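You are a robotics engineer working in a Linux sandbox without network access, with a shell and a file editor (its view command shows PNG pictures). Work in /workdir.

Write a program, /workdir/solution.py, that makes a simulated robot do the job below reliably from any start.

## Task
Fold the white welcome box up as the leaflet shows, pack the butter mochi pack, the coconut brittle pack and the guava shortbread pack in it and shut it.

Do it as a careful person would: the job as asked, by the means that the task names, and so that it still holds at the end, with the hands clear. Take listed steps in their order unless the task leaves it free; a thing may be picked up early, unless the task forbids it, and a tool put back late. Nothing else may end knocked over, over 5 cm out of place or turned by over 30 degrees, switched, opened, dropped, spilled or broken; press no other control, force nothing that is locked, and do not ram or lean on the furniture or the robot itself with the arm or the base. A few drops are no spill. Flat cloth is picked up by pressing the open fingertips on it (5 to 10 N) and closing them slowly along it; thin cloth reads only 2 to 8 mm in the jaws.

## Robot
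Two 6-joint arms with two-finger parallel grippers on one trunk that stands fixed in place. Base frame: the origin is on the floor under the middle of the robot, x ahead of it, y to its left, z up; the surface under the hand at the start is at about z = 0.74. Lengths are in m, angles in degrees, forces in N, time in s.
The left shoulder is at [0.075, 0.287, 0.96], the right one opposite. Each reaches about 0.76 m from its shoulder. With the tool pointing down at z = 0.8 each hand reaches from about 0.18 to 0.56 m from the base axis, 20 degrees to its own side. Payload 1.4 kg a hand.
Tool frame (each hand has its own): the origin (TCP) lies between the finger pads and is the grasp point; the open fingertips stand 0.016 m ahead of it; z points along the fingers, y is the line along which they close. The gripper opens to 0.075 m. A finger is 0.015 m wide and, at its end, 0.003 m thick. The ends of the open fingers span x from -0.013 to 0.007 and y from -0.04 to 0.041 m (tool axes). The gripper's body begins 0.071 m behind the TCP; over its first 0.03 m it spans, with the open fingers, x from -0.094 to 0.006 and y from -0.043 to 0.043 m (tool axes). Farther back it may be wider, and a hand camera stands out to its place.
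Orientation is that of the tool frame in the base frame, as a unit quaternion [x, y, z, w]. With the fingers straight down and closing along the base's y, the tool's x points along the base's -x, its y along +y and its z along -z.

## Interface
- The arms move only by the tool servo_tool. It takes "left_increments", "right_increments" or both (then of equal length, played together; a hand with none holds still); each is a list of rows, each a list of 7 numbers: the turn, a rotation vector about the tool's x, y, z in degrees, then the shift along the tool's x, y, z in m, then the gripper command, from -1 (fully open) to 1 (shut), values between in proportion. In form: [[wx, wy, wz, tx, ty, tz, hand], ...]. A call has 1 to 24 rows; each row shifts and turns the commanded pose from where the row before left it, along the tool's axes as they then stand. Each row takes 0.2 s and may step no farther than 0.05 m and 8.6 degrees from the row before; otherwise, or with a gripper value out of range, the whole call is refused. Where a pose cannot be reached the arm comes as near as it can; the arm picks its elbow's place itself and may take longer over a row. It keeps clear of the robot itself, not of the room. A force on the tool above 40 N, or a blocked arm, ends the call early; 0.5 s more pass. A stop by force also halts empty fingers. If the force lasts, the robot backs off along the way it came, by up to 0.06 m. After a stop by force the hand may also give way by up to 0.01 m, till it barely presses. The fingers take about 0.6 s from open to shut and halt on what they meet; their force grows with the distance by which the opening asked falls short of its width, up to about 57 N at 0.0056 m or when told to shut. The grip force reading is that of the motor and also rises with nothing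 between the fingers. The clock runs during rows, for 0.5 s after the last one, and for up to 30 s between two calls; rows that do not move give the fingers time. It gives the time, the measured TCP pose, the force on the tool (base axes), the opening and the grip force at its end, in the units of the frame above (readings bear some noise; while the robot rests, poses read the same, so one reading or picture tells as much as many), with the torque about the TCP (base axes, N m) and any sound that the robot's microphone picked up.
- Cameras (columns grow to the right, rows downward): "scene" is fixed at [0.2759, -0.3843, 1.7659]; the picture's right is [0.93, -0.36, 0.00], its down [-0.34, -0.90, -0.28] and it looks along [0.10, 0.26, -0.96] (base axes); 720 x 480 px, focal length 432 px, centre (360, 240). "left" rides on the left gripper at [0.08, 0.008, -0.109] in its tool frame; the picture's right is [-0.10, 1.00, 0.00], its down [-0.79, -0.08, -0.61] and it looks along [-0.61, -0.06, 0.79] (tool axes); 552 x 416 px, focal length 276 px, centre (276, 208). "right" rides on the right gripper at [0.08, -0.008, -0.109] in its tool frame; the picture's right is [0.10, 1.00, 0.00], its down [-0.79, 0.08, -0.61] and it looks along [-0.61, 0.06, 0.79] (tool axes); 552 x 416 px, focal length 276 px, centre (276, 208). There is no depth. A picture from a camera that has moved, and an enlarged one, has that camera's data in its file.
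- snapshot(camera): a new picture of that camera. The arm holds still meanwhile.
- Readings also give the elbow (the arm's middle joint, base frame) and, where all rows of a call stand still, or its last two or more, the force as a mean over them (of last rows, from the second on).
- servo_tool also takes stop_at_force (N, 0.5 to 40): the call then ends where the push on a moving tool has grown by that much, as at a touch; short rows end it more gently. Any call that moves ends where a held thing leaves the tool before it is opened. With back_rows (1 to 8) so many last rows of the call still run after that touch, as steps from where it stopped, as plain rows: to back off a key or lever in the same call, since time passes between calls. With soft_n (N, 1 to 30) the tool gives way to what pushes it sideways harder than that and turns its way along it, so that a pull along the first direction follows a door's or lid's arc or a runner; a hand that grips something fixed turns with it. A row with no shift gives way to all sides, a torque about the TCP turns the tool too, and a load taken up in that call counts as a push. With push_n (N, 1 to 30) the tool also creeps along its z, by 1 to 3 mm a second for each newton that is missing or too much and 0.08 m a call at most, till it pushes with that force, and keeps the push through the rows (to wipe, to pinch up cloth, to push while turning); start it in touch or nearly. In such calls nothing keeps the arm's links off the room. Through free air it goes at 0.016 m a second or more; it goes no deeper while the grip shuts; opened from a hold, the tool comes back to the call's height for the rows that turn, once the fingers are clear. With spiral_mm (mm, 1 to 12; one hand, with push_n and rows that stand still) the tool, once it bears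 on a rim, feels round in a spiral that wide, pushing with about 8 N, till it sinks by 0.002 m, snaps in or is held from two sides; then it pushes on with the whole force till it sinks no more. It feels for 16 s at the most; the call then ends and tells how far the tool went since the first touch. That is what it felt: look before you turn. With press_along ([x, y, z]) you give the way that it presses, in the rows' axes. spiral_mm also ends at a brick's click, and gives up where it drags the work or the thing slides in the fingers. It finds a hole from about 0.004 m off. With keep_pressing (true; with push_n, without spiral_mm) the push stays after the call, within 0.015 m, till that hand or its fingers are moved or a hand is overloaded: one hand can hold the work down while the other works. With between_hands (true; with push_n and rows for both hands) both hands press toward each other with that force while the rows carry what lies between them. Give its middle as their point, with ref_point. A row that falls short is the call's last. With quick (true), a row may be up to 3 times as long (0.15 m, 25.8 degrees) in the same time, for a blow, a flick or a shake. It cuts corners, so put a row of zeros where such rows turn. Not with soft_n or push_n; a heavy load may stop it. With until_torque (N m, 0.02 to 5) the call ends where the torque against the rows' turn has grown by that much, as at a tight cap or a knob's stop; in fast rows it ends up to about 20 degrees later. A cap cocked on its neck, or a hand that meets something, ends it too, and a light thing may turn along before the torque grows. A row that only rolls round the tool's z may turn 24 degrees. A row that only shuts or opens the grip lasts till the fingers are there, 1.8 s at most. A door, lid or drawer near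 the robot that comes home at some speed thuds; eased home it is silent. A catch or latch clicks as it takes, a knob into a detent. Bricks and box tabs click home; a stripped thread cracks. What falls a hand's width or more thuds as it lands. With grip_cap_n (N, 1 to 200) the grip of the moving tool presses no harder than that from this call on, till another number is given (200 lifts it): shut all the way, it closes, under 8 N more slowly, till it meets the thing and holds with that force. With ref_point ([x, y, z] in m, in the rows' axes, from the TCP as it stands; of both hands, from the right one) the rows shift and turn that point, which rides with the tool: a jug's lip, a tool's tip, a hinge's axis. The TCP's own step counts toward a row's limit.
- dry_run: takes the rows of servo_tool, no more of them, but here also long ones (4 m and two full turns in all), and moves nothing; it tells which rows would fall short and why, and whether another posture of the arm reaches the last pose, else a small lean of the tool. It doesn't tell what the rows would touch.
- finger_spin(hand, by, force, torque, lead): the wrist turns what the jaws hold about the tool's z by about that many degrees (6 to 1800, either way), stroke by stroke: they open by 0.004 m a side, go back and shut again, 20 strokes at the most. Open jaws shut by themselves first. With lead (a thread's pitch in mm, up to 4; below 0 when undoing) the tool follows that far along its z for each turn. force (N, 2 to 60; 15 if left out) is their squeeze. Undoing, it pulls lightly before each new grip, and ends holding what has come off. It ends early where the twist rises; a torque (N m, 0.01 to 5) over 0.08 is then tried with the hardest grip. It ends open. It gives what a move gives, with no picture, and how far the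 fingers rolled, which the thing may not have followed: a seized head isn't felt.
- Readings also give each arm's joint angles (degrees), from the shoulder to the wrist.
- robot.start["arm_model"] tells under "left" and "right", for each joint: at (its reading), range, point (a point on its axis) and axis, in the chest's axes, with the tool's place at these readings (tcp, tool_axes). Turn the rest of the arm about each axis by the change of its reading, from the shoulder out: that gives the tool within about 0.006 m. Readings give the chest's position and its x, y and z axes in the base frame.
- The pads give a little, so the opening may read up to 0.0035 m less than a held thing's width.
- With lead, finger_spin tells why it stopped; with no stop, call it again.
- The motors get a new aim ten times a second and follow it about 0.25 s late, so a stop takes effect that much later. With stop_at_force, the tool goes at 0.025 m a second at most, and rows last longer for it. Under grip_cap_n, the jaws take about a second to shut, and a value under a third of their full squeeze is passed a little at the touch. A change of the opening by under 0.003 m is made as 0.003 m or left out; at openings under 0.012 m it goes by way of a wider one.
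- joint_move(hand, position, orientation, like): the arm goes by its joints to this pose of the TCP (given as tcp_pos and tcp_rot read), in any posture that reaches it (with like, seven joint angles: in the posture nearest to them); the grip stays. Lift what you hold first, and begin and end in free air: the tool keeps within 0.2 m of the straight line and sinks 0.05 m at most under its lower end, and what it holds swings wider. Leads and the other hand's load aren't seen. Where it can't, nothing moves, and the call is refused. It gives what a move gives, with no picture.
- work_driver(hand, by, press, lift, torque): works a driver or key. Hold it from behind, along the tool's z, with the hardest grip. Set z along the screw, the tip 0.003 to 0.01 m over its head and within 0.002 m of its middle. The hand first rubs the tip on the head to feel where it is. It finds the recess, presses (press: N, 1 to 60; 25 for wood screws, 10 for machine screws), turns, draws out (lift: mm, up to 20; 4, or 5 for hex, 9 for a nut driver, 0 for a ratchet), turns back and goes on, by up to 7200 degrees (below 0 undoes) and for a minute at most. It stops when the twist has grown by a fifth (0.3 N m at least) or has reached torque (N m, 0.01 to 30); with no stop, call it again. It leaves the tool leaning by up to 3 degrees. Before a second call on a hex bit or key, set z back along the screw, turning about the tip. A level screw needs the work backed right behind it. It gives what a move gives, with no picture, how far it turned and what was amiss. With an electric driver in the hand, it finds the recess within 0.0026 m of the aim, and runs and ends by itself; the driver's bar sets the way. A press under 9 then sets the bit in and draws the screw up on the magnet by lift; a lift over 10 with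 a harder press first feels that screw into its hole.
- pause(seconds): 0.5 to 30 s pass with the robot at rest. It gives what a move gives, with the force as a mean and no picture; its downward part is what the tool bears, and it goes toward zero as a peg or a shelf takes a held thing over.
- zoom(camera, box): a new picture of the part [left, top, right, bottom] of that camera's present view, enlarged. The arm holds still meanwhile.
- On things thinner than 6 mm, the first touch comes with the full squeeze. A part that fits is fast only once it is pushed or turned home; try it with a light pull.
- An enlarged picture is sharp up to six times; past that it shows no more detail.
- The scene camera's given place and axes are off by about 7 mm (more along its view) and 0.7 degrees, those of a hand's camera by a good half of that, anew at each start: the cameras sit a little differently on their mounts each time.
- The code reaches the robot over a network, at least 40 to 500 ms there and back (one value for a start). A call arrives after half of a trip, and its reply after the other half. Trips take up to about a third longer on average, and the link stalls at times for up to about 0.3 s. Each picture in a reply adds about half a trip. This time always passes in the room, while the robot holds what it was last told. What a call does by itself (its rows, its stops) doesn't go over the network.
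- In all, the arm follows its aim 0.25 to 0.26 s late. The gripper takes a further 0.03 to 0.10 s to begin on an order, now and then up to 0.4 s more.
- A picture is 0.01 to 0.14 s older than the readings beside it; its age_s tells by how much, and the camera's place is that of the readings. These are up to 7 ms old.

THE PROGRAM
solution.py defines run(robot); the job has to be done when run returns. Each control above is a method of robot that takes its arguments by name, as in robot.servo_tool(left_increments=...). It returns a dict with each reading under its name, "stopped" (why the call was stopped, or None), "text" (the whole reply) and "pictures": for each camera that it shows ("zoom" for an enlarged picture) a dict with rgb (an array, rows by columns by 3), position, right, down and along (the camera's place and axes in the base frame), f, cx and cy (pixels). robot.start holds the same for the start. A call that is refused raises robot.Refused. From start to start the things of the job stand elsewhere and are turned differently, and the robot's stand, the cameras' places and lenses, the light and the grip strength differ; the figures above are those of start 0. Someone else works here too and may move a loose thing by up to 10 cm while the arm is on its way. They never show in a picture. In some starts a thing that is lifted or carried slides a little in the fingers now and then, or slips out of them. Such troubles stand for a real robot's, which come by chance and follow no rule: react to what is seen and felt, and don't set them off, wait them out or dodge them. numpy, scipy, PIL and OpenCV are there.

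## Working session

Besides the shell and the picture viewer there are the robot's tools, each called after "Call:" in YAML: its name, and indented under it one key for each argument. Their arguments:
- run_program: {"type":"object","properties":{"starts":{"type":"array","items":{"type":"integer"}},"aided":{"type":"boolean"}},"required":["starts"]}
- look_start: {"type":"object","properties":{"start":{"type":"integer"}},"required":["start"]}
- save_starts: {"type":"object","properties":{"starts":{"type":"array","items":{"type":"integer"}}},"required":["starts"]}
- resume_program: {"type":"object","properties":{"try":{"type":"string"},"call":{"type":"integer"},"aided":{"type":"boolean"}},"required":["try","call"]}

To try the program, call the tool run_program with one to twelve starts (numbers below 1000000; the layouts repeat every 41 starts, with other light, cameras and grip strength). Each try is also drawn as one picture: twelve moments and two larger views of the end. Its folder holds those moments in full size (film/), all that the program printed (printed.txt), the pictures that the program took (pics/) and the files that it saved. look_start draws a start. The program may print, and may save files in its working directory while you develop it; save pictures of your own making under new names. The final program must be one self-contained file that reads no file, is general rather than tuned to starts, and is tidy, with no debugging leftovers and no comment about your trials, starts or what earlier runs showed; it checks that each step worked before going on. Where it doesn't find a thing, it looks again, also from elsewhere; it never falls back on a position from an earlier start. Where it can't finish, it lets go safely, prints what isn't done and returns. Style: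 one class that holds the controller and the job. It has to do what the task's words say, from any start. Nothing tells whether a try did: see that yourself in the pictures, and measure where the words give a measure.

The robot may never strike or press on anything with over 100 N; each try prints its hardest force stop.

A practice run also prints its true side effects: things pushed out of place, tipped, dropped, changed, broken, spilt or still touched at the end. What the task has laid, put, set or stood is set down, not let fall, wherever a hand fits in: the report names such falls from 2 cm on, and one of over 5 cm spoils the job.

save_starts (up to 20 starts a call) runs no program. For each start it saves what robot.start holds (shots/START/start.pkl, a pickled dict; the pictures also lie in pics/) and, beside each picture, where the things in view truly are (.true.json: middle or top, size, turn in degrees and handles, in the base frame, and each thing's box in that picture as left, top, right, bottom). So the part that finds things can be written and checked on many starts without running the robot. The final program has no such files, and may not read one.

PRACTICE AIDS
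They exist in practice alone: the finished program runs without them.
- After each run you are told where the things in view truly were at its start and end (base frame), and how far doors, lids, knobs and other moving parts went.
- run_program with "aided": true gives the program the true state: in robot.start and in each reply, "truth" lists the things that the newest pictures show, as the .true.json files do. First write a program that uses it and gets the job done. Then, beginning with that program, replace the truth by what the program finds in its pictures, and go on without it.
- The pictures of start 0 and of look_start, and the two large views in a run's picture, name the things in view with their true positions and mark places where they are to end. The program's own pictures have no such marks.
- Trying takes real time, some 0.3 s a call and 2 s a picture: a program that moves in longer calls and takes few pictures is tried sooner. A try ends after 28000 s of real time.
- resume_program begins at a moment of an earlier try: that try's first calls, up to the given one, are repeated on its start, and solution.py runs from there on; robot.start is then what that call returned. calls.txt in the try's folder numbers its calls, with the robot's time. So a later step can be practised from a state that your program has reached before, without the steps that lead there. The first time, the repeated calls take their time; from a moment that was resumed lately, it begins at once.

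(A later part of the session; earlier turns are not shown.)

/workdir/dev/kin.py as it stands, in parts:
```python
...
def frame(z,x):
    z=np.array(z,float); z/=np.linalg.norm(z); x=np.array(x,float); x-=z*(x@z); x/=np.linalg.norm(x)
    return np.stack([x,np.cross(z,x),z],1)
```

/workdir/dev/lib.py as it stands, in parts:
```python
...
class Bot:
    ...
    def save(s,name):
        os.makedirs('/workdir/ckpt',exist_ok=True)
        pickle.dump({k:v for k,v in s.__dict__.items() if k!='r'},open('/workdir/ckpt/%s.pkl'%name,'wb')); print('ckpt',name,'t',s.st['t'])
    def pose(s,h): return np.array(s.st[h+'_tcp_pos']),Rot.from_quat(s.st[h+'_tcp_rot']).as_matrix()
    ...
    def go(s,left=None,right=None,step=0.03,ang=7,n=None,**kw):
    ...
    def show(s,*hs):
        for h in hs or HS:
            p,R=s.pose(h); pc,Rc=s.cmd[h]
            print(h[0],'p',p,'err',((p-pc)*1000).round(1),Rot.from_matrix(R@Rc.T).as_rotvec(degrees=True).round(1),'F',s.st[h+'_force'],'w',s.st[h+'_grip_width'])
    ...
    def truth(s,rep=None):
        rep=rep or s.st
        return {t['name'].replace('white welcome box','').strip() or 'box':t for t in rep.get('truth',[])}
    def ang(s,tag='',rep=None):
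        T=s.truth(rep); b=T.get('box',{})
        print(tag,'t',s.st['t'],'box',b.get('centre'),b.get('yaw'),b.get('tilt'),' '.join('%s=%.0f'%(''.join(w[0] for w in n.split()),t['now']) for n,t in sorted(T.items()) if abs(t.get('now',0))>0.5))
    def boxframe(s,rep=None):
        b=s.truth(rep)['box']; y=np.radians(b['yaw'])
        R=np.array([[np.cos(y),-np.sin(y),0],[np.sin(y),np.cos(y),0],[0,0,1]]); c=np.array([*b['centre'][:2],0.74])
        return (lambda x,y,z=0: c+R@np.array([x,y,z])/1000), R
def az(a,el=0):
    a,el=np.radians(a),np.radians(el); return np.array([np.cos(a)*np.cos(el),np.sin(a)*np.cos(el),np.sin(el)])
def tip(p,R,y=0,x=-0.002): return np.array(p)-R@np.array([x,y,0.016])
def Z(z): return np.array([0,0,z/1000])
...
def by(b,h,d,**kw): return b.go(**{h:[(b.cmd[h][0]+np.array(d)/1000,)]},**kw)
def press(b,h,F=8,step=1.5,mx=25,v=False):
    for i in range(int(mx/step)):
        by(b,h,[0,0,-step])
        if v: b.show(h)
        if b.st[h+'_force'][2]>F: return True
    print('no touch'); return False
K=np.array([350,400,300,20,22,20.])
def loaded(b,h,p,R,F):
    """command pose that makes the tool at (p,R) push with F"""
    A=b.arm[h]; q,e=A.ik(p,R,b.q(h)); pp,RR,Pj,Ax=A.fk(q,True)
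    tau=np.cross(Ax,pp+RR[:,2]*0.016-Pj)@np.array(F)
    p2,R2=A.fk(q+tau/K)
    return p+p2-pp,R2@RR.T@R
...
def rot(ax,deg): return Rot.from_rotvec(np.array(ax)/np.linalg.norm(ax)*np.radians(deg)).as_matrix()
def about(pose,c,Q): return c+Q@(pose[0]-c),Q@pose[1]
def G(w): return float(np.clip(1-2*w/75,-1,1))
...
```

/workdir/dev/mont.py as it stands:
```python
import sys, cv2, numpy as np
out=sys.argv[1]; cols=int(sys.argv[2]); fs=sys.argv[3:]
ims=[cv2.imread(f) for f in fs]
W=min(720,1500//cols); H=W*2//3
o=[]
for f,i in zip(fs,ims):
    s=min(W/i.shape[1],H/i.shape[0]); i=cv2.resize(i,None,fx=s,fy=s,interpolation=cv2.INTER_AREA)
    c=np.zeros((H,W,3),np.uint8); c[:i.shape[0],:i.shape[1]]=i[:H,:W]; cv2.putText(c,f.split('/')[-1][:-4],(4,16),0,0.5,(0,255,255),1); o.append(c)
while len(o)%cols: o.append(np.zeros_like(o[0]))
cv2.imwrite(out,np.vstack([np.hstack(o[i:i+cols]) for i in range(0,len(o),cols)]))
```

View /workdir/start0/pics/000_scene.png

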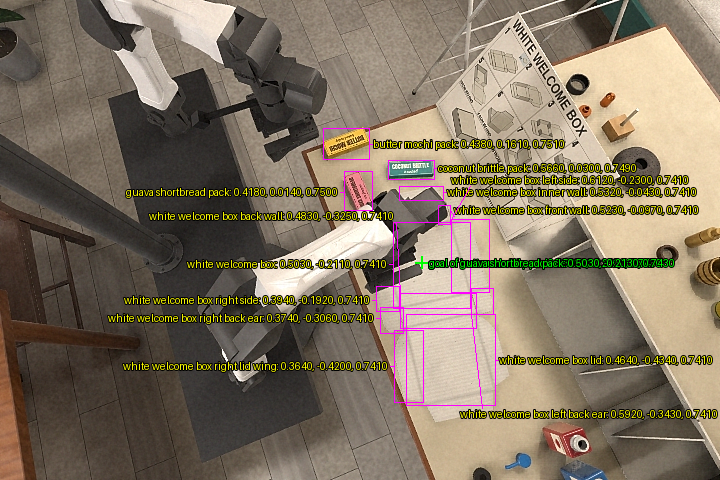

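```bash
cd /workdir && ls runs/00[234]_start2/pics runs/005_start2/pics; ls runs/020_start5 runs/020_start5/*; ls shots/0 shots/0/*
```

```text
runs/002_start2/pics:
000_left.json
000_left.png
000_right.json
000_right.png
000_scene.json
000_scene.png

runs/003_start2/pics:
000_left.json
000_left.png
000_right.json
000_right.png
000_scene.json
000_scene.png
004_scene.json
004_scene.png
005_zoom.json
005_zoom.png
006_zoom.json
006_zoom.png
007_zoom.json
007_zoom.png
008_zoom.json
008_zoom.png
009_zoom.json
009_zoom.png
010_zoom.json
010_zoom.png
011_zoom.json
011_zoom.png
012_zoom.json
012_zoom.png

runs/004_start2/pics:
000_left.json
000_left.png
000_right.json
000_right.png
000_scene.json
000_scene.png
002_zoom.json
002_zoom.png
003_zoom.json
003_zoom.png
004_zoom.json
004_zoom.png
007_zoom.json
007_zoom.png
010_zoom.json
010_zoom.png
012_zoom.json
012_zoom.png
013_right.json
013_right.png
016_left.json
016_left.png
017_scene.json
017_scene.png

runs/005_start2/pics:
000_left.json
000_left.png
000_right.json
000_right.png
000_scene.json
000_scene.png
012_right.json
012_right.png
017_right.json
017_right.png
024_right.json
024_right.png
025_zoom.json
025_zoom.png
runs/020_start5/calls.txt
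runs/020_start5/film.png
runs/020_start5/printed.txt
runs/020_start5/solution.py

runs/020_start5:
calls.txt
film
film.png
pics
printed.txt
solution.py

runs/020_start5/film:
00_16s.png
01_29s.png
02_44s.png
03_55s.png
04_66s.png
05_87s.png
06_93s.png
07_115s.png
08_136s.png
09_159s.png
10_182s.png
11_202s.png

runs/020_start5/pics:
106_right.json
106_right.png
shots/0/start.pkl

shots/0:
pics
start.pkl

shots/0/pics:
000_left.json
000_left.png
000_left.true.json
000_right.json
000_right.png
000_right.true.json
000_scene.json
000_scene.png
000_scene.true.json
```

```bash
cd /workdir && python3 dev/mont.py pics/m1.png 3 runs/003_start2/pics/00[5-9]_zoom.png runs/003_start2/pics/010_zoom.png runs/004_start2/pics/00[234]_zoom.png
```

```text
(no output)
```

View /workdir/pics/m1.png

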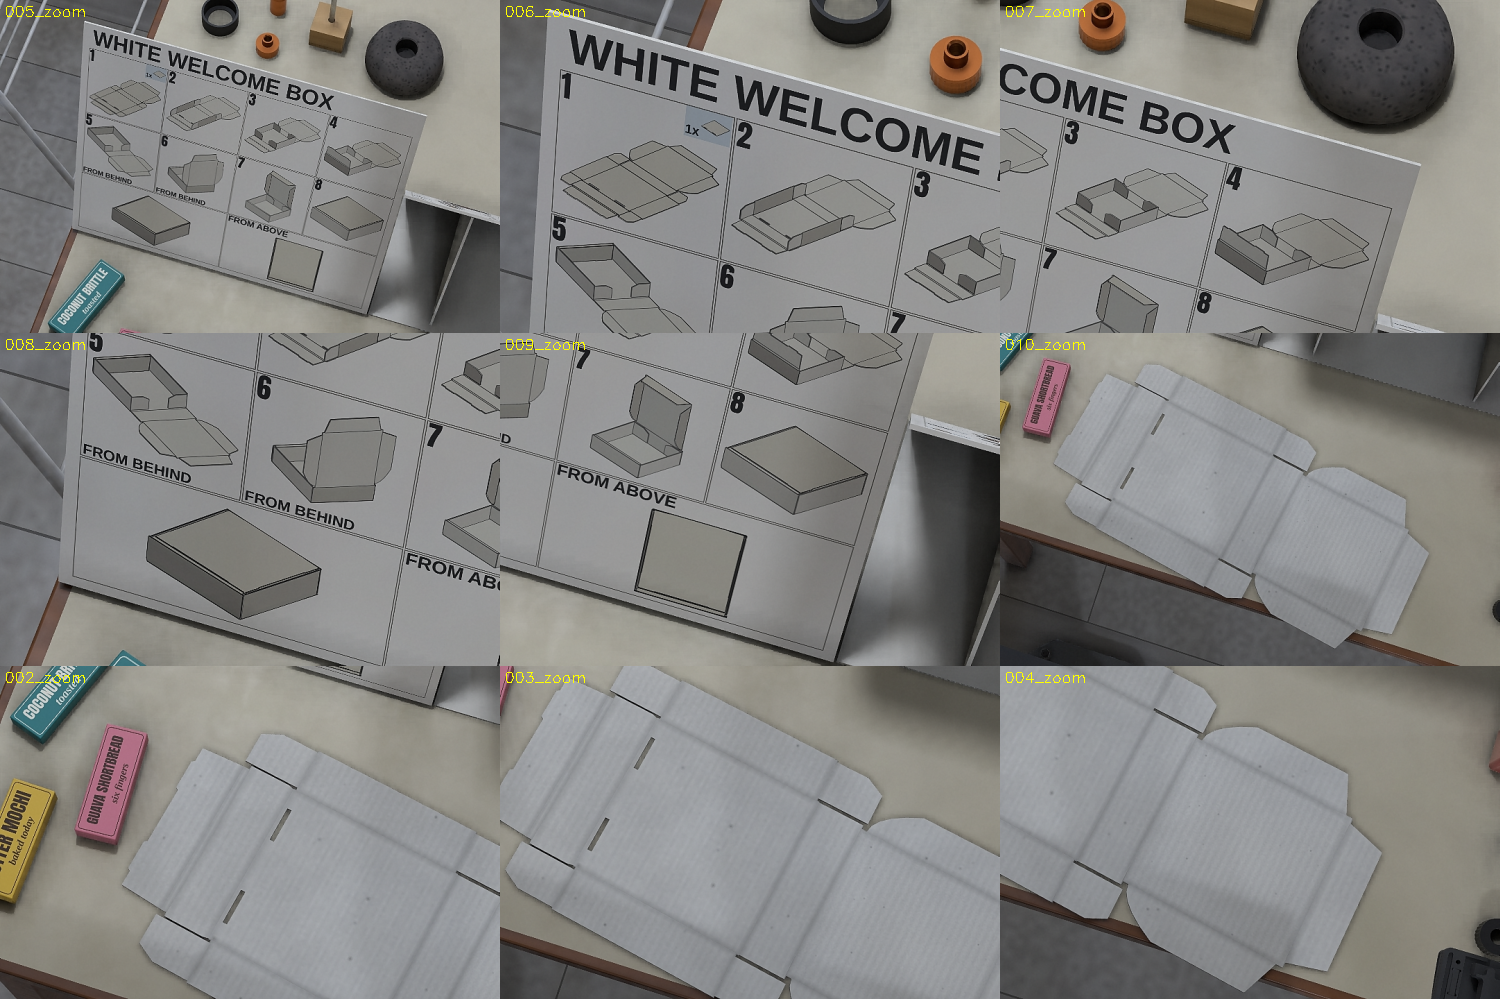

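```bash
cd /workdir && cat > solution.py <<'EOF'
import sys; sys.path.insert(0,'/workdir/dev')
from lib import *
def pin(b,h,part,hinge,d,L,xdir,top,cap=14,Fz=20,bb=20,steps=3,v=False):
    """hinge point (table level), d unit vector from the edge toward the hinge"""
    th=np.radians(b.truth()[part]['now'])
    ax=np.cross(d,[0,0,-1]); ax=ax if np.cross(ax,-d)[2]>0 else -ax
    x=ax if ax@xdir>0 else -ax
    R0=frame([0,0,-1],x); cB=hinge+d*bb/1000+Z(3)
    def P(phi,w,dz=0):
        Q=rot(ax,phi); R=Q@R0
        return tip(cB+Q@(-d)*w/2000,R)+[0,0,dz],R
    W=min(75,bb+L*np.cos(th)+8)
    p,R=P(0,W)
    b.go(**{h:[(p+Z(50),R,G(W)),(p+Z(4),R)]},grip_cap_n=200)
    press(b,h,6,1); dz=b.pose(h)[0][2]-p[2]+0.0005
    b.go(**{h:[loaded(b,h,*P(0,W,dz),[0,0,-Fz])]})
    b.go(**{h:[(None,None,1)]},grip_cap_n=cap); out=[]
    for a in np.linspace(0,top,steps+1)[1:].tolist()+[top]*2:
        w=b.st[h+'_grip_width']*1000
        b.go(**{h:[loaded(b,h,*P(a,w,dz),[0,0,-Fz])]},ang=5)
        out.append((round(a),b.truth()[part]['now'],round(b.st[h+'_grip_width']*1000),round(b.st[h+'_force'][2])))
    p,R=b.pose(h); w=b.st[h+'_grip_width']*1000
    b.go(**{h:[(P(top,w,dz+0.003)[0],R),(P(top,75,dz+0.004)[0],R,-1)]},n=3,grip_cap_n=200); 
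    a1=b.truth()[part]['now']
    b.go(**{h:[(b.cmd[h][0]-R[:,2]*0.06,R)]})
    print(out,'open',a1,'rest',b.truth()[part]['now']); b.ang()
def run(robot):
    b=Bot(robot,'f'); h='right'
    for i in range(5):
        B,Rb=b.boxframe()
        pin(b,h,'right side',B(86.5,0,0),-Rb[:,0],48.5,Rb[:,1],22)
EOF
```

```text
(no output)
```

Call:
resume_program:
  try: "runs/019_start5"
  call: 47
  aided: true

```text
start 5: the program ran to its end; ended at 168 s after 96 calls; force stops 2, the hardest at 47 N; side effects: none; picture: runs/021_start5/film.png
truly, at the start (base frame, m): white welcome box middle [0.519, -0.19, 0.741], turned 170.0 degrees; butter mochi pack middle [0.431, 0.134, 0.751], turned 91.0 degrees; white welcome box inside top [0.519, -0.191, 0.743], turned 170.0 degrees; coconut brittle pack middle [0.577, 0.183, 0.749], turned -99.0 degrees; guava shortbread pack middle [0.583, 0.083, 0.75], turned -98.0 degrees; white welcome box right side middle [0.41, -0.171, 0.741], turned to 0.0 degrees (shut 90.0, open 0.0); white welcome box right front ear middle [0.43, -0.056, 0.741], turned to -0.0 degrees (shut 90.0, open 0.0); white welcome box inner wall middle [0.547, -0.022, 0.741], turned to 0.0 degrees (shut 90.0, open 0.0); white welcome box right back ear middle [0.391, -0.285, 0.741], turned to 0.0 degrees (shut 90.0, open 0.0); white welcome box wall top middle [0.543, -0.049, 0.741], turned to -0.0 degrees (shut 90.0, open 0.0); white welcome box front wall middle [0.538, -0.076, 0.741], turned to -0.0 degrees (shut 90.0, open 0.0); white welcome box back wall middle [0.5, -0.304, 0.741], turned to -0.0 degrees (shut 90.0, open 0.0); white welcome box right lid wing middle [0.382, -0.399, 0.741], turned to 0.0 degrees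 (shut 90.0, open 0.0); white welcome box left front ear middle [0.648, -0.092, 0.741], turned to -0.0 degrees (shut 90.0, open 0.0)
truly, at the end (base frame, m): white welcome box middle [0.644, -0.187, 0.742], turned 174.0 degrees; butter mochi pack middle [0.431, 0.134, 0.751], turned 91.0 degrees; white welcome box inside top [0.644, -0.189, 0.743], turned 174.0 degrees; coconut brittle pack middle [0.577, 0.183, 0.749], turned -99.0 degrees; guava shortbread pack middle [0.583, 0.083, 0.75], turned -98.0 degrees; white welcome box right side middle [0.536, -0.176, 0.75], turned to 20.5 degrees (shut 90.0, open 0.0); white welcome box right back ear middle [0.524, -0.29, 0.75], turned to 0.0 degrees (shut 90.0, open 0.0); white welcome box right front ear middle [0.548, -0.059, 0.75], turned to 0.0 degrees (shut 90.0, open 0.0); white welcome box back wall middle [0.632, -0.302, 0.742], turned to -0.0 degrees (shut 90.0, open 0.0); white welcome box front wall middle [0.657, -0.072, 0.742], turned to 0.3 degrees (shut 90.0, open 0.0); white welcome box wall top middle [0.659, -0.045, 0.742], turned to -0.1 degrees (shut 90.0, open 0.0); white welcome box inner wall middle [0.662, -0.018, 0.742], turned to -0.1 degrees (shut 90.0, open 0.0); white welcome box left side middle [0.754, -0.199, 0.742], turned to 0.1 degrees (shut 90.0, open 0.0); white welcome box right lid wing middle [0.52, -0.405, 0.742], turned to 0.5 degrees (shut 90.0, open 0.0); white welcome box left back ear middle [0.742, -0.314, 0.742], turned to 0.2 degrees (shut 90.0, open 0.0); white welcome box lid middle [0.621, -0.412, 0.741], turned to 0.0 degrees (shut 90.0, open 0.0)
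truly, parts that move: white welcome box right side turns from 90 (shut) to 0 (open) degrees: 0 at the start, 0 to 49.4 on the way, 20.5 at the end; white welcome box right front ear turns from 90 (shut) to 0 (open) degrees: -0 at the start, -0 to 0.1 on the way, 0 at the end; white welcome box inner wall turns from 90 (shut) to 0 (open) degrees: 0 at the start, -0.1 to 0 on the way, -0.1 at the end; white welcome box right back ear turns from 90 (shut) to 0 (open) degrees: 0 at the start, 0 to 0.1 on the way, 0 at the end; white welcome box wall top turns from 90 (shut) to 0 (open) degrees: -0 at the start, -0.1 to -0 on the way, -0.1 at the end; white welcome box front wall turns from 90 (shut) to 0 (open) degrees: -0 at the start, -0 to 1 on the way, 0.3 at the end; white welcome box back wall turns from 90 (shut) to 0 (open) degrees: -0 at the start, -0 to 2 on the way, -0 at the end; white welcome box right lid wing turns from 90 (shut) to 0 (open) degrees: 0 at the start, 0 to 0.6 on the way, 0.5 at the end
: row 1 (row 1: the arm can't take that pose from this posture; short by 0.013 m and 4.0 degrees)"]
  >> ["right hand out of reach, approached as far as the arm can: row 1 (row 1: the arm can't take that pose from this posture; short by 0.01 m and 5.0 degrees)"]
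  >> ["right hand out of reach, approached as far as the arm can: row 1 (row 1: the arm can't take that pose from this posture; short by 0.01 m and 4.0 degrees)"]
  >> ["right hand out of reach, approached as far as the arm can: row 1 (row 1: the arm can't take that pose from this posture; short by 0.01 m and 5.0 degrees)"]
  >> ["right hand out of reach, approached as far as the arm can: row 1 (row 1: the arm can't take that pose from this posture; short by 0.009 m and 0.0 degrees)"]
  >> ['right hand out of reach, approached as far as the arm can: row 2 (row 2: joint 4 at its end (1 is at the shoulder); short by 0.008 m and 0.0 degrees)']
[(7, 20.3, 48, 18), (15, 20.4, 48, 17), (22, 20.6, 48, 17), (22, 20.6, 48, 17), (22, 20.6, 48, 18)] open 32.2 rest 14.7
 t 143.2 box [0.64, -0.188, 0.742] 174.0 0 rs=15
  >> ["right hand out of reach, approached as far as the arm can: row 2 (row 2: the arm can't take that pose from this posture; short by 0.01 m and 3.0 degrees)"]
  >> ["right hand out of reach, approached as far as the arm can: row 1 (row 1: the arm can't take that pose from this posture; short by 0.014 m and 4.0 degrees)"]
  >> ["right hand out of reach, approached as far as the arm can: row 1 (row 1: the arm can't take that pose from this posture; short by 0.007 m and 4.0 degrees)"]
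  >> ["right hand out of reach, approached as far as the arm can: row 1 (row 1: the arm can't take that pose from this posture; short by 0.007 m and 4.0 degrees)"]
  >> ["right hand out of reach, approached as far as the arm can: row 1 (row 1: the arm can't take that pose from this posture; short by 0.007 m and 4.0 degrees)"]
  >> ["right hand out of reach, approached as far as the arm can: row 1 (row 1: the arm can't take that pose from this posture; short by 0.008 m and 0.0 degrees)", 'stopped in row 2 (right hand): the held thing left the tool; the commanded pose is now the measured one']
  >> ['right hand out of reach, approached as far as the arm can: row 1 (row 1: joint 4 at its end (1 is at the shoulder); short by 0.019 m and 1.0 degrees)']
[(7, 23.8, 45, 15), (15, 23.7, 45, 15), (22, 23.7, 45, 16), (22, 23.7, 45, 16), (22, 23.7, 45, 16)] open 49.4 rest 20.5
 t 168.2 box [0.644, -0.187, 0.742] 174.0 0 rs=20
```

```bash
cd /workdir && cut -c1-170 runs/021_start5/printed.txt | head -20
```

```text
  >> ['right hand out of reach, approached as far as the arm can: row 2 (row 2: joint 4 at its end (1 is at the shoulder); short by 0.008 m and 0.0 degrees)']
[(7, 19.1, 68, 28), (15, 30.1, 67, 28), (22, 33.6, 52, 24), (22, 31.0, 45, 25), (22, 31.7, 45, 24)] open 6.4 rest 12.4
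 t 73.4 box [0.556, -0.194, 0.742] 171.0 0 fw=1 rlw=1 rs=12
  >> ['stopped in row 1 (right hand): the force on the tool passed its limit at 47 N (the readings are from after the stop); the commanded pose is now the measured one']
  >> ['right hand out of reach, approached as far as the arm can: row 1 (row 1: joint 4 at its end (1 is at the shoulder); short by 0.019 m and 0.0 degrees)']
[(7, 24.4, 64, 18), (15, 32.1, 51, 16), (22, 36.8, 43, 17), (22, 32.2, 42, 25), (22, 32.2, 42, 25)] open 14.0 rest 1.9
 t 97.7 box [0.61, -0.19, 0.742] 172.0 1 rlw=1 rs=2
  >> ['right hand out of reach, approached as far as the arm can: row 1 (row 1: joint 4 at its end (1 is at the shoulder); short by 0.004 m and 3.0 degrees)']
  >> ['right hand out of reach, approached as far as the arm can: row 1 (row 1: joint 4 at its end (1 is at the shoulder); short by 0.003 m and 3.0 degrees)']
  >> ['right hand out of reach, approached as far as the arm can: row 1 (row 1: joint 4 at its end (1 is at the shoulder); short by 0.004 m and 3.0 degrees)']
  >> ['stopped in row 2 (right hand): the force on the tool passed its limit at 40 N (the readings are from after the stop); the commanded pose is now the measured one']
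  >> ['right hand out of reach, approached as far as the arm can: row 1 (row 1: joint 4 at its end (1 is at the shoulder); short by 0.011 m and 0.0 degrees)']
[(7, 21.7, 72, 21), (15, 28.8, 68, 23), (22, 28.8, 68, 21), (22, 28.9, 68, 22), (22, 28.9, 68, 22)] open 4.9 rest 10.2
 t 117.1 box [0.636, -0.188, 0.741] 173.0 0 rlw=1 rs=10
  >> ["right hand out of reach, approached as far as the arm can: row 2 (row 2: the arm can't take that pose from this posture; short by 0.006 m and 2.0 degrees)"]
  >> ["right hand out of reach, approached as far as the arm can: row 1 (row 1: the arm can't take that pose from this posture; short by 0.013 m and 4.0 degrees)"]
  >> ["right hand out of reach, approached as far as the arm can: row 1 (row 1: the arm can't take that pose from this posture; short by 0.01 m and 5.0 degrees)"]
  >> ["right hand out of reach, approached as far as the arm can: row 1 (row 1: the arm can't take that pose from this posture; short by 0.01 m and 4.0 degrees)"]
  >> ["right hand out of reach, approached as far as the arm can: row 1 (row 1: the arm can't take that pose from this posture; short by 0.01 m and 5.0 degrees)"]
  >> ["right hand out of reach, approached as far as the arm can: row 1 (row 1: the arm can't take that pose from this posture; short by 0.009 m and 0.0 degrees)"]
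```

View /workdir/runs/021_start5/film.png

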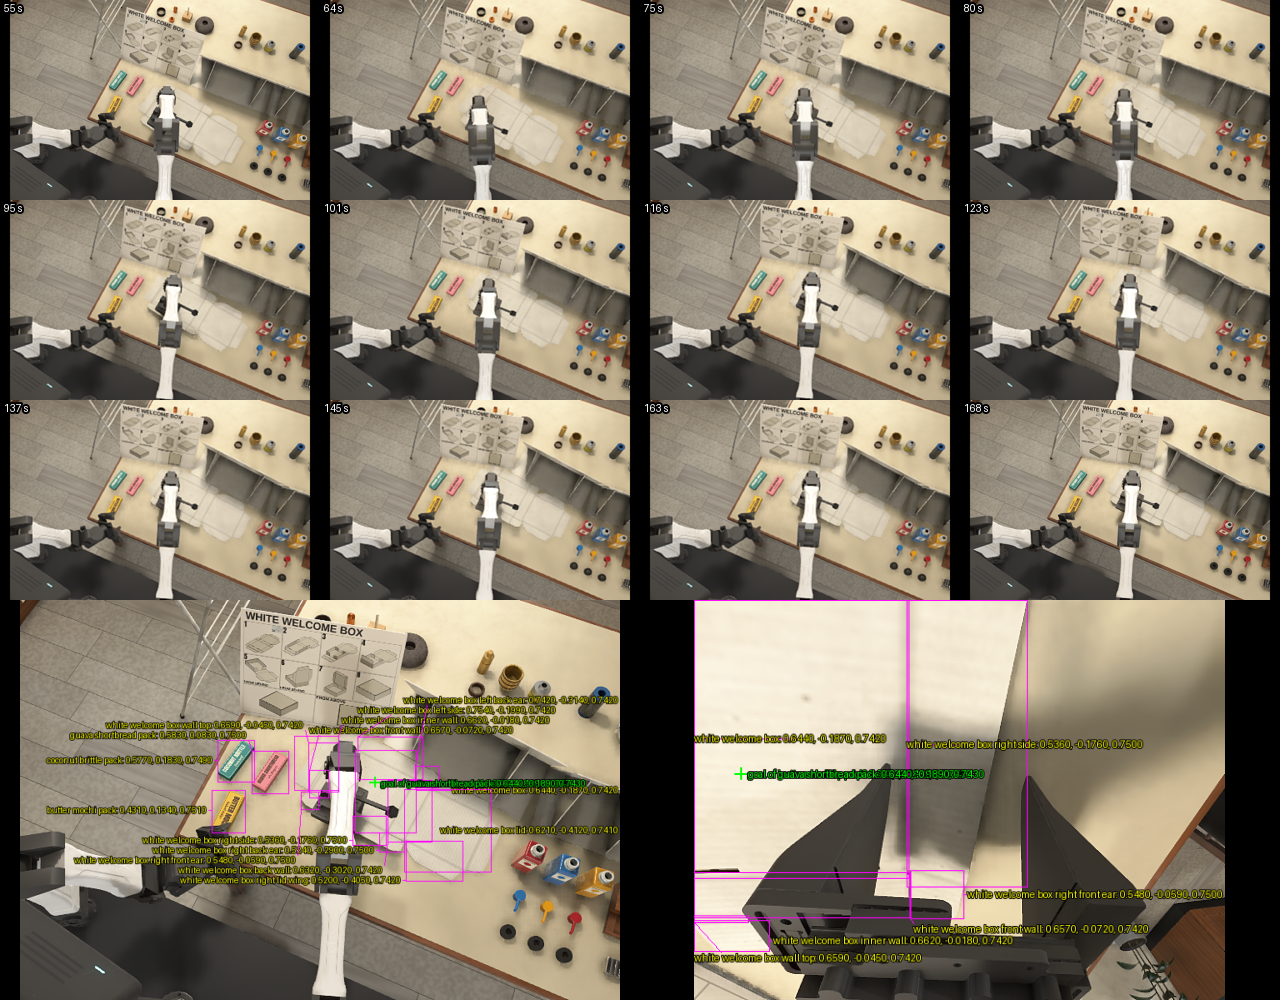

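```bash
cd /workdir && cat >> dev/lib.py <<'EOF'
def drag(b,h,c_to,yaw_to,Fz=18,at=(0,0)):
    B,Rb=b.boxframe(); c=B(*at,3); x=Rb[:,0]
    R=frame([0,0,-1],x)
    p=tip(c,R)
    b.go(**{h:[(p+Z(60),R,-1),(p+Z(4),R)]},grip_cap_n=200)
    press(b,h,6,1); dz=b.pose(h)[0][2]-p[2]
    dy=(yaw_to-b.truth()['box']['yaw']+180)%360-180
    c0=B(0,0,0); sh=np.array([*c_to,c0[2]])-c0; way=[]
    for s in np.linspace(0,1,9):
        pp,RR=about((p+[0,0,dz],R),c0,rot([0,0,1],dy*s)); u=sh/np.linalg.norm(sh)
        way.append(loaded(b,h,pp+sh*s,RR,np.array([0,0,-Fz])+u*Fz*0.45*(s>0)))
    b.go(**{h:way[:1]}); b.show(h); b.go(**{h:way[1:]},n=2); b.show(h)
    p,R=b.pose(h); b.go(**{h:[(p+Z(3),R),(p+Z(60),R)]}); b.ang('dragged')
def pin(b,h,part,hinge,d,L,xdir,top,cap=14,Fz=20,bb=20,steps=3,hold=0,gap=6,phi0=0,v=False):
    """hinge point (table level), d unit vector from the edge toward the hinge"""
    th=np.radians(b.truth()[part]['now'])
    ax=np.cross(d,[0,0,-1]); ax=ax if np.cross(ax,-d)[2]>0 else -ax
    x=ax if ax@xdir>0 else -ax
    R0=frame([0,0,-1],x); cB=hinge+d*bb/1000+Z(3)
    def P(phi,w,dz=0):
        Q=rot(ax,phi); R=Q@R0
        return tip(cB+Q@(-d)*w/2000,R)+[0,0,dz],R
    W=min(75,bb+L*np.cos(th)+gap)
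    p,R=P(phi0,W)
    b.go(**{h:[(p+Z(50),R,G(W)),(p+Z(4),R)]},grip_cap_n=200)
    press(b,h,6,1); dz=b.pose(h)[0][2]-p[2]+0.0005
    b.go(**{h:[loaded(b,h,*P(phi0,W,dz),[0,0,-Fz])]})
    T=np.array(b.st[h+'_wrist_torque'])@ax
    b.go(**{h:[(None,None,1)]},grip_cap_n=cap); out=['T%.1f w%.1f'%(T,b.st[h+'_grip_width']*1000)]
    for a in np.linspace(phi0,top,steps+1)[1:].tolist()+[top]*hold:
        w=b.st[h+'_grip_width']*1000
        b.go(**{h:[loaded(b,h,*P(a,w,dz),[0,0,-Fz])]},ang=5)
        out.append('%d:%.1f w%d F%d'%(round(a),b.truth()[part]['now'],round(b.st[h+'_grip_width']*1000),round(b.st[h+'_force'][2])))
    p,R=b.pose(h); w=b.st[h+'_grip_width']*1000
    b.go(**{h:[(*P(top,w,dz+0.002),G(w))]},grip_cap_n=200)
    b.go(**{h:[(*P(top,min(75,w+25),dz+0.003),G(w+25))]},n=3)
    b.go(**{h:[(b.cmd[h][0]+Z(60)-d*0.01,R)]})
    print('cap',cap,'b',bb,out,'rest',b.truth()[part]['now']); b.ang()
EOF
cat > solution.py <<'EOF'
import sys; sys.path.insert(0,'/workdir/dev')
from lib import *
def run(robot):
    b=Bot(robot); h='right'
    drag(b,h,(0.44,-0.19),180)
    b.save('h')
    B,Rb=b.boxframe()
    pin(b,h,'right side',B(86.5,0,0),-Rb[:,0],48.5,Rb[:,1],28,cap=14,Fz=30,bb=6,phi0=-2,steps=6)
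    for i in range(4):
        B,Rb=b.boxframe()
        pin(b,h,'right side',B(86.5,0,0),-Rb[:,0],48.5,Rb[:,1],28,cap=7,Fz=26,steps=4,hold=2,phi0=1)
EOF
grep -n "" runs/011_start5/calls.txt | head -5; python3 - <<'EOF'
import json
print(json.load(open('/workdir/shots/5/pics/000_scene.true.json')))
EOF
```

```text
1:1 3.4 s servo_tool
2:2 4.1 s servo_tool
3:3 4.9 s servo_tool
4:4 5.7 s servo_tool
5:5 6.4 s servo_tool
{'time_s': 0.0, 'things': [{'name': 'white welcome box', 'centre': [0.519, -0.19, 0.741], 'size': [0.173, 0.183, 0.003], 'yaw': 170.0, 'tilt': 0, 'foot_top_z': [0.74, 0.743], 'box': [345, 225, 457, 333]}, {'name': 'butter mochi pack', 'centre': [0.431, 0.134, 0.751], 'size': [0.044, 0.115, 0.022], 'yaw': 91.0, 'tilt': 0, 'foot_top_z': [0.74, 0.762], 'box': [229, 228, 270, 284]}, {'name': 'white welcome box inside', 'top': [0.519, -0.191, 0.743], 'size': [0.146, 0.146], 'yaw': 170.0}, {'name': 'coconut brittle pack', 'centre': [0.577, 0.183, 0.749], 'size': [0.04, 0.115, 0.018], 'yaw': -99.0, 'tilt': 0, 'foot_top_z': [0.74, 0.758], 'box': [241, 168, 281, 218]}, {'name': 'guava shortbread pack', 'centre': [0.583, 0.083, 0.75], 'size': [0.042, 0.115, 0.02], 'yaw': -98.0, 'tilt': 0, 'foot_top_z': [0.74, 0.76], 'box': [278, 181, 322, 230]}, {'name': 'white welcome box right side', 'centre': [0.41, -0.171, 0.741], 'moves': 'turns', 'axis': [0.17, 0.99, 0.0], 'pivot': [0.434, -0.175, 0.741], 'now': 0.0, 'shut_open': [90.0, 0.0], 'box': [336, 288, 416, 351]}, {'name': 'white welcome box right front ear', 'centre': [0.43, -0.056, 0.741], 'handles': [[0.438, -0.034, 0.741]], 'moves': 'turns', 'axis': [0.99, -0.17, 0.0], 'pivot': [0.424, -0.084, 0.741], 'now': -0.0, 'shut_open': [90.0, 0.0], 'box': [331, 281, 345, 295]}, {'name': 'white welcome box inner wall', 'centre':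 [0.547, -0.022, 0.741], 'handles': [[0.55, -0.007, 0.741]], 'moves': 'turns', 'axis': [0.99, -0.17, 0.0], 'pivot': [0.544, -0.045, 0.741], 'now': 0.0, 'shut_open': [90.0, 0.0], 'box': [312, 205, 365, 270]}, {'name': 'white welcome box right back ear', 'centre': [0.391, -0.285, 0.741], 'handles': [[0.392, -0.306, 0.741]], 'moves': 'turns', 'axis': [-0.99, 0.17, 0.0], 'pivot': [0.395, -0.258, 0.741], 'now': 0.0, 'shut_open': [90.0, 0.0], 'box': [405, 333, 437, 360]}, {'name': 'white welcome box wall top', 'centre': [0.543, -0.049, 0.741], 'moves': 'turns', 'axis': [0.99, -0.17, 0.0], 'pivot': [0.542, -0.052, 0.741], 'now': -0.0, 'shut_open': [90.0, 0.0], 'box': [326, 214, 368, 274]}, {'name': 'white welcome box front wall', 'centre': [0.538, -0.076, 0.741], 'moves': 'turns', 'axis': [0.99, -0.17, 0.0], 'pivot': [0.534, -0.099, 0.741], 'now': -0.0, 'shut_open': [90.0, 0.0], 'box': [328, 214, 387, 288]}, {'name': 'white welcome box back wall', 'centre': [0.5, -0.304, 0.741], 'moves': 'turns', 'axis': [-0.99, 0.17, 0.0], 'pivot': [0.504, -0.28, 0.741], 'now': -0.0, 'shut_open': [90.0, 0.0], 'box': [417, 267, 477, 345]}, {'name': 'white welcome box right lid wing', 'centre': [0.382, -0.399, 0.741], 'handles': [[0.367, -0.408, 0.741]], 'moves': 'turns', 'axis': [0.17, 0.99, 0.0], 'pivot': [0.401, -0.399, 0.741], 'now': 0.0, 'shut_open': [90.0, 0.0], 'box': [439, 345, 508, 399]}, {'name': 'white welcome box left front ear', 'centre': [0.648, -0.092, 0.741], 'handles': [[0.642, -0.068, 0.741]], 'moves': 'turns', 'axis': [0.99, -0.17, 0.0], 'pivot': [0.644, -0.121, 0.741], 'now': -0.0, 'shut_open': [90.0, 0.0], 'box': [366, 201, 399, 225]}]}
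```

Call:
run_program:
  starts: [5]
  aided: true

```text
start 5: the program ran to its end; ended at 135 s after 108 calls; force stops 1, the hardest at 40 N; side effects: none; picture: runs/022_start5/film.png
truly, at the start (base frame, m): white welcome box middle [0.519, -0.19, 0.741], turned 170.0 degrees; butter mochi pack middle [0.431, 0.134, 0.751], turned 91.0 degrees; white welcome box inside top [0.519, -0.191, 0.743], turned 170.0 degrees; coconut brittle pack middle [0.577, 0.183, 0.749], turned -99.0 degrees; guava shortbread pack middle [0.583, 0.083, 0.75], turned -98.0 degrees; white welcome box right side middle [0.41, -0.171, 0.741], turned to 0.0 degrees (shut 90.0, open 0.0); white welcome box right front ear middle [0.43, -0.056, 0.741], turned to -0.0 degrees (shut 90.0, open 0.0); white welcome box inner wall middle [0.547, -0.022, 0.741], turned to 0.0 degrees (shut 90.0, open 0.0); white welcome box right back ear middle [0.391, -0.285, 0.741], turned to 0.0 degrees (shut 90.0, open 0.0); white welcome box wall top middle [0.543, -0.049, 0.741], turned to -0.0 degrees (shut 90.0, open 0.0); white welcome box front wall middle [0.538, -0.076, 0.741], turned to -0.0 degrees (shut 90.0, open 0.0); white welcome box back wall middle [0.5, -0.304, 0.741], turned to -0.0 degrees (shut 90.0, open 0.0); white welcome box right lid wing middle [0.382, -0.399, 0.741], turned to 0.0 degrees (shut 90.0, open 0.0); white welcome box left front ear middle [0.648, -0.092, 0.741], turned to -0.0 degrees (shut 90.0, open 0.0)
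truly, at the end (base frame, m): white welcome box middle [0.482, -0.196, 0.742], turned 174.0 degrees; butter mochi pack middle [0.431, 0.134, 0.751], turned 91.0 degrees; white welcome box inside top [0.482, -0.197, 0.743], turned 174.0 degrees; coconut brittle pack middle [0.577, 0.183, 0.749], turned -99.0 degrees; guava shortbread pack middle [0.583, 0.083, 0.75], turned -98.0 degrees; white welcome box right side middle [0.373, -0.183, 0.745], turned to 8.8 degrees (shut 90.0, open 0.0); white welcome box right back ear middle [0.36, -0.298, 0.745], turned to 0.4 degrees (shut 90.0, open 0.0); white welcome box right front ear middle [0.386, -0.067, 0.745], turned to 0.3 degrees (shut 90.0, open 0.0); white welcome box front wall middle [0.495, -0.08, 0.742], turned to 0.1 degrees (shut 90.0, open 0.0); white welcome box back wall middle [0.47, -0.311, 0.742], turned to 0.0 degrees (shut 90.0, open 0.0); white welcome box wall top middle [0.498, -0.053, 0.742], turned to -0.0 degrees (shut 90.0, open 0.0); white welcome box left side middle [0.592, -0.208, 0.742], turned to 0.1 degrees (shut 90.0, open 0.0); white welcome box inner wall middle [0.501, -0.027, 0.742], turned to -0.0 degrees (shut 90.0, open 0.0); white welcome box left back ear middle [0.579, -0.322, 0.742], turned to 0.1 degrees (shut 90.0, open 0.0); white welcome box left front ear middle [0.605, -0.091, 0.742], turned to 0.1 degrees (shut 90.0, open 0.0); white welcome box right lid wing middle [0.357, -0.413, 0.742], turned to 0.5 degrees (shut 90.0, open 0.0)
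truly, parts that move: white welcome box right side turns from 90 (shut) to 0 (open) degrees: 0 at the start, 0 to 49.5 on the way, 8.8 at the end; white welcome box right front ear turns from 90 (shut) to 0 (open) degrees: -0 at the start, -0 to 0.3 on the way, 0.3 at the end; white welcome box inner wall turns from 90 (shut) to 0 (open) degrees: 0 at the start, 0 to 0 on the way, -0 at the end; white welcome box right back ear turns from 90 (shut) to 0 (open) degrees: 0 at the start, 0 to 0.4 on the way, 0.4 at the end; white welcome box wall top turns from 90 (shut) to 0 (open) degrees: -0 at the start, -0 to -0 on the way, -0 at the end; white welcome box front wall turns from 90 (shut) to 0 (open) degrees: -0 at the start, -0 to 0.1 on the way, 0.1 at the end; white welcome box back wall turns from 90 (shut) to 0 (open) degrees: -0 at the start, -0 to 2.1 on the way, 0 at the end; white welcome box right lid wing turns from 90 (shut) to 0 (open) degrees: 0 at the start, 0 to 0.5 on the way, 0.5 at the end
r p [ 0.5173 -0.1879  0.7563] err [-1.1  3.7 10.9] [ 1.5  0.4 -0.1] F [4.6, 1.3, 16.3] w 0.0749
r p [ 0.4446 -0.1875  0.7555] err [33.1  7.1  4.1] [ 1.9 -7.2 -1.6] F [8.7, -0.9, 17.0] w 0.0749
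dragged t 16.1 box [0.458, -0.189, 0.742] 176.0 0 
ckpt h t 16.1
cap 14 b 6 ['T0.6 w54.2', '3:6.3 w54 F26', '8:11.8 w54 F27', '13:18.1 w54 F25', '18:23.4 w53 F25', '23:5.4 w27 F22', '28:5.4 w15 F23'] rest 5.4
 t 41.4 box [0.455, -0.188, 0.742] 177.0 0 rs=5
cap 7 b 20 ['T-0.8 w71.4', '8:15.9 w69 F21', '14:26.1 w67 F21', '21:34.9 w62 F22', '28:17.1 w26 F12', '28:17.1 w0 F13', '28:17.1 w0 F17'] rest 17.1
 t 66.8 box [0.466, -0.19, 0.742] 176.0 0 rs=17
  >> ['stopped in row 1 (right hand): the force on the tool passed its limit at 40 N (the readings are from after the stop); the commanded pose is now the measured one']
cap 7 b 20 ['T-0.7 w70.7', '8:27.4 w67 F19', '14:37.6 w63 F21', '21:46.6 w59 F24', '28:49.5 w52 F21', '28:23.6 w48 F2', '28:23.6 w28 F18'] rest 23.6
 t 92.7 box [0.479, -0.193, 0.742] 174.0 0 rs=24
cap 7 b 20 ['T0.9 w63.3', '8:7.1 w40 F26', '14:9.3 w22 F26', '21:9.3 w0 F26', '28:9.3 w0 F25', '28:9.3 w0 F25', '28:9.3 w0 F27'] rest 9.3
 t 114.2 box [0.482, -0.195, 0.741] 174.0 0 rs=9
cap 7 b 20 ['T0.8 w63.7', '8:8.6 w44 F25', '14:8.8 w29 F24', '21:8.8 w14 F24', '28:8.8 w0 F21', '28:8.8 w0 F22', '28:8.8 w0 F22'] rest 8.8
 t 134.7 box [0.482, -0.196, 0.742] 174.0 0 rs=9
```

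```bash
cd /workdir && python3 - <<'EOF'
s=open('dev/lib.py').read()
s=s.replace('''def loaded(b,h,p,R,F):''','''def loaded(b,h,p,R,F,at=None):''')
s=s.replace("tau=np.cross(Ax,pp+RR[:,2]*0.016-Pj)@np.array(F)","tau=np.cross(Ax,(pp+RR[:,2]*0.016 if at is None else at+pp-p)-Pj)@np.array(F)")
s=s.replace("hold=0,gap=6,phi0=0,v=False):","hold=0,gap=6,phi0=0,lean=0.3,v=False):")
s=s.replace("""        b.go(**{h:[loaded(b,h,*P(a,w,dz),[0,0,-Fz])]},ang=5)
        out.append('%d:%.1f w%d F%d'%(round(a),b.truth()[part]['now'],round(b.st[h+'_grip_width']*1000),round(b.st[h+'_force'][2])))""",
"""        b.go(**{h:[loaded(b,h,*P(a,w-1,dz),Fz*(lean*d-[0,0,1]),cB)]},ang=5)
        out.append('%d/%.0f:%.1f w%.1f g%.0f F%.0f,%.0f'%(round(a),Rot.from_matrix(b.pose(h)[1]@R0.T).as_rotvec(degrees=True)@ax,b.truth()[part]['now'],b.st[h+'_grip_width']*1000,b.st[h+'_grip_force'],b.st[h+'_force'][2],b.st[h+'_force']@d))""")
s=s.replace("""    b.go(**{h:[(None,None,1)]},grip_cap_n=cap); out=['T""","""    b.go(**{h:[(None,None,1)]},grip_cap_n=cap,n=4); out=['T""")
open('dev/lib.py','w').write(s)
EOF
cat > solution.py <<'EOF'
import sys; sys.path.insert(0,'/workdir/dev')
from lib import *
def run(robot):
    b=Bot(robot,'h'); h='right'
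    B,Rb=b.boxframe()
    pin(b,h,'right side',B(86.5,0,0),-Rb[:,0],48.5,Rb[:,1],30,cap=12,Fz=30,bb=6,phi0=-2,steps=6)
    for i in range(3):
        B,Rb=b.boxframe()
        pin(b,h,'right side',B(86.5,0,0),-Rb[:,0],48.5,Rb[:,1],30,cap=5,Fz=28,steps=5,hold=2,phi0=1,gap=9)
EOF
awk '$2>15 && $2<18' runs/022_start5/calls.txt
```

```text
13 16.1 s servo_tool
```

Call:
resume_program:
  try: "runs/022_start5"
  call: 13
  aided: true

```text
start 5: the program ran to its end; ended at 123 s after 87 calls; force stops 0; side effects: none; picture: runs/023_start5/film.png
truly, at the start (base frame, m): white welcome box middle [0.519, -0.19, 0.741], turned 170.0 degrees; butter mochi pack middle [0.431, 0.134, 0.751], turned 91.0 degrees; white welcome box inside top [0.519, -0.191, 0.743], turned 170.0 degrees; coconut brittle pack middle [0.577, 0.183, 0.749], turned -99.0 degrees; guava shortbread pack middle [0.583, 0.083, 0.75], turned -98.0 degrees; white welcome box right side middle [0.41, -0.171, 0.741], turned to 0.0 degrees (shut 90.0, open 0.0); white welcome box right front ear middle [0.43, -0.056, 0.741], turned to -0.0 degrees (shut 90.0, open 0.0); white welcome box inner wall middle [0.547, -0.022, 0.741], turned to 0.0 degrees (shut 90.0, open 0.0); white welcome box right back ear middle [0.391, -0.285, 0.741], turned to 0.0 degrees (shut 90.0, open 0.0); white welcome box wall top middle [0.543, -0.049, 0.741], turned to -0.0 degrees (shut 90.0, open 0.0); white welcome box front wall middle [0.538, -0.076, 0.741], turned to -0.0 degrees (shut 90.0, open 0.0); white welcome box back wall middle [0.5, -0.304, 0.741], turned to -0.0 degrees (shut 90.0, open 0.0); white welcome box right lid wing middle [0.382, -0.399, 0.741], turned to 0.0 degrees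 (shut 90.0, open 0.0); white welcome box left front ear middle [0.648, -0.092, 0.741], turned to -0.0 degrees (shut 90.0, open 0.0)
truly, at the end (base frame, m): white welcome box middle [0.505, -0.195, 0.742], turned 174.0 degrees; butter mochi pack middle [0.431, 0.134, 0.751], turned 91.0 degrees; white welcome box inside top [0.505, -0.197, 0.743], turned 174.0 degrees; coconut brittle pack middle [0.577, 0.183, 0.749], turned -99.0 degrees; guava shortbread pack middle [0.583, 0.083, 0.75], turned -98.0 degrees; white welcome box right side middle [0.397, -0.184, 0.749], turned to 18.4 degrees (shut 90.0, open 0.0); white welcome box right back ear middle [0.385, -0.299, 0.749], turned to 0.0 degrees (shut 90.0, open 0.0); white welcome box right front ear middle [0.409, -0.067, 0.749], turned to 0.1 degrees (shut 90.0, open 0.0); white welcome box back wall middle [0.494, -0.31, 0.742], turned to 0.0 degrees (shut 90.0, open 0.0); white welcome box front wall middle [0.517, -0.08, 0.742], turned to 0.0 degrees (shut 90.0, open 0.0); white welcome box wall top middle [0.52, -0.053, 0.742], turned to -0.0 degrees (shut 90.0, open 0.0); white welcome box inner wall middle [0.523, -0.026, 0.742], turned to -0.0 degrees (shut 90.0, open 0.0); white welcome box left side middle [0.615, -0.206, 0.742], turned to 0.0 degrees (shut 90.0, open 0.0); white welcome box right lid wing middle [0.382, -0.413, 0.742], turned to 0.0 degrees (shut 90.0, open 0.0); white welcome box left back ear middle [0.604, -0.321, 0.742], turned to 0.0 degrees (shut 90.0, open 0.0); white welcome box lid middle [0.483, -0.42, 0.741], turned to -0.0 degrees (shut 90.0, open 0.0)
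truly, parts that move: white welcome box right side turns from 90 (shut) to 0 (open) degrees: 0 at the start, 0 to 48.8 on the way, 18.4 at the end; white welcome box right front ear turns from 90 (shut) to 0 (open) degrees: -0 at the start, -0 to 0.1 on the way, 0.1 at the end; white welcome box inner wall turns from 90 (shut) to 0 (open) degrees: 0 at the start, 0 to 0 on the way, -0 at the end; white welcome box right back ear turns from 90 (shut) to 0 (open) degrees: 0 at the start, 0 to 0 on the way, 0 at the end; white welcome box wall top turns from 90 (shut) to 0 (open) degrees: -0 at the start, -0 to -0 on the way, -0 at the end; white welcome box front wall turns from 90 (shut) to 0 (open) degrees: -0 at the start, -0 to 0.1 on the way, 0 at the end; white welcome box back wall turns from 90 (shut) to 0 (open) degrees: -0 at the start, -0 to 0.1 on the way, 0 at the end; white welcome box right lid wing turns from 90 (shut) to 0 (open) degrees: 0 at the start, 0 to 0 on the way, 0 at the end
cap 12 b 6 ['T0.3 w56.0', '3/4:6.5 w55.6 g9 F22,-10', '9/9:13.2 w55.3 g8 F25,-10', '14/14:19.5 w54.9 g14 F26,-10', '19/19:25.1 w54.2 g11 F24,-10', '25/23:8.8 w37.8 g0 F21,-2', '30/28:8.8 w20.6 g0 F20,-5'] rest 8.8
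 t 42.1 box [0.457, -0.189, 0.742] 176.0 0 rs=9
cap 5 b 20 ['T-0.7 w49.7', '7/10:19.5 w45.1 g5 F20,-9', '13/14:20.0 w44.8 g3 F23,-10', '18/20:23.0 w44.8 g3 F21,-12', '24/26:28.5 w44.8 g3 F19,-12', '30/31:33.9 w43.0 g20 F20,-1', '30/32:34.3 w43.4 g6 F19,-11', '30/32:34.3 w43.4 g6 F22,-11'] rest 13.7
 t 68.5 box [0.476, -0.19, 0.742] 176.0 0 rs=14
cap 5 b 20 ['T-0.7 w67.9', '7/7:23.6 w66.8 g4 F20,-9', '13/13:30.7 w61.2 g6 F24,-10', '18/19:37.8 w57.4 g5 F21,-10', '24/25:43.3 w53.2 g5 F21,-4', '30/31:48.3 w49.3 g5 F20,-6', '30/32:48.8 w49.3 g5 F21,-13', '30/32:48.8 w49.3 g5 F21,-12'] rest 23.5
 t 96.3 box [0.489, -0.192, 0.742] 175.0 0 rs=24
  >> ['right hand out of reach, approached as far as the arm can: row 3 (row 3: joint 4 at its end (1 is at the shoulder); short by 0.008 m and 2.0 degrees)']
  >> ['right hand out of reach, approached as far as the arm can: row 3 (row 3: joint 4 at its end (1 is at the shoulder); short by 0.011 m and 1.0 degrees)']
cap 5 b 20 ['T-0.7 w66.1', '7/7:34.0 w62.3 g8 F21,-9', '13/13:43.6 w57.0 g6 F10,-10', '18/19:25.3 w43.4 g9 F10,-6', '24/26:31.5 w43.4 g8 F17,-5', '30/32:36.9 w43.4 g7 F19,-7', '30/32:36.9 w43.4 g8 F19,-5', '30/32:36.9 w43.4 g8 F19,-6'] rest 18.4
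 t 123.1 box [0.505, -0.195, 0.742] 174.0 0 rs=18
```

```bash
cd /workdir && cat >> dev/lib.py <<'EOF'
SH={'left':np.array([0.06,0.3,0]),'right':np.array([0.06,-0.3,0])}
def hold(b,h,P,tilt=38,F=22,g=1,azi=None):
    u=(P-SH[h])*[1,1,0]; u/=np.linalg.norm(u)
    if azi is not None: u=az(azi)
    R=frame(u*np.sin(np.radians(tilt))-Z(1000)*np.cos(np.radians(tilt)),-u)
    p=tip(P,R,0,0.006)
    b.go(**{h:[(p+Z(80),R,g),(p+Z(6),R)]},grip_cap_n=200)
    press(b,h,6,1.5); pm=b.pose(h)[0]
    b.go(**{h:[loaded(b,h,pm,R,[0,0,-F])]},n=3); b.show(h)
EOF
cat > solution.py <<'EOF'
import sys; sys.path.insert(0,'/workdir/dev')
from lib import *
def run(robot):
    b=Bot(robot,'h'); h='right'; b.cmd[h]=b.pose(h); part='right side'
    B,Rb=b.boxframe(); d=-Rb[:,0]; H=B(86.5,0,1.5)
    b.go(right=[(b.cmd[h][0]+Z(40)-d*0.03,frame([0,0,-1],Rb[:,1]))])
    hold(b,'left',B(-30,-50,3))
    b.save('i')
    R=frame([0,0,-1],Rb[:,1])
    def P(s,z,w): return tip(B(86.5-s+0,30,z)+d*w/2000,R),R,G(w)
    th=b.truth()[part]['now']; E=lambda a:(-48.5*np.cos(np.radians(a)),1.5+48.5*np.sin(np.radians(a)))
    s,z=E(th)
    b.go(right=[P(s-10,50,50),P(s-10,6,50)]); press(b,h,6,1); z0=(b.pose(h)[0][2]-0.756)*1000; print('z0',z0)
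    out=[]
    b.go(right=[P(s+10,z0+3.5,50)],n=3); b.show(h); b.ang()
    t=z-3.5
    for a in (15,22,30,38,46,54,62):
        s,z=E(a); b.go(right=[P(s+10,z0+min(30,z-t),50)],n=2); out.append((a,b.truth()[part]['now'],round(b.st[h+'_force']@d)))
    print(out); b.ang()
    for top in (75,90,105,120,135,150):
        zz=min(30,40*np.sin(np.radians(top)))
        s=-zz/np.tan(np.radians(top))-1.5
        b.go(right=[P(s,z0+zz,25+15*(top<100))],step=0.008); a=b.truth()[part]['now']; F=b.st[h+'_force']@d
        b.go(right=[P(min(s,0)-32,z0+28,50)],step=0.008); r1=b.truth()[part]['now']
        robot.pause(seconds=8); by(b,h,[0,0,0])
        print(top,a,'F',round(F),'rest',r1,b.truth()[part]['now'])
    b.ang()
EOF
awk '$2>41 && $2<43' runs/023_start5/calls.txt
```

```text
33 42.1 s servo_tool
```

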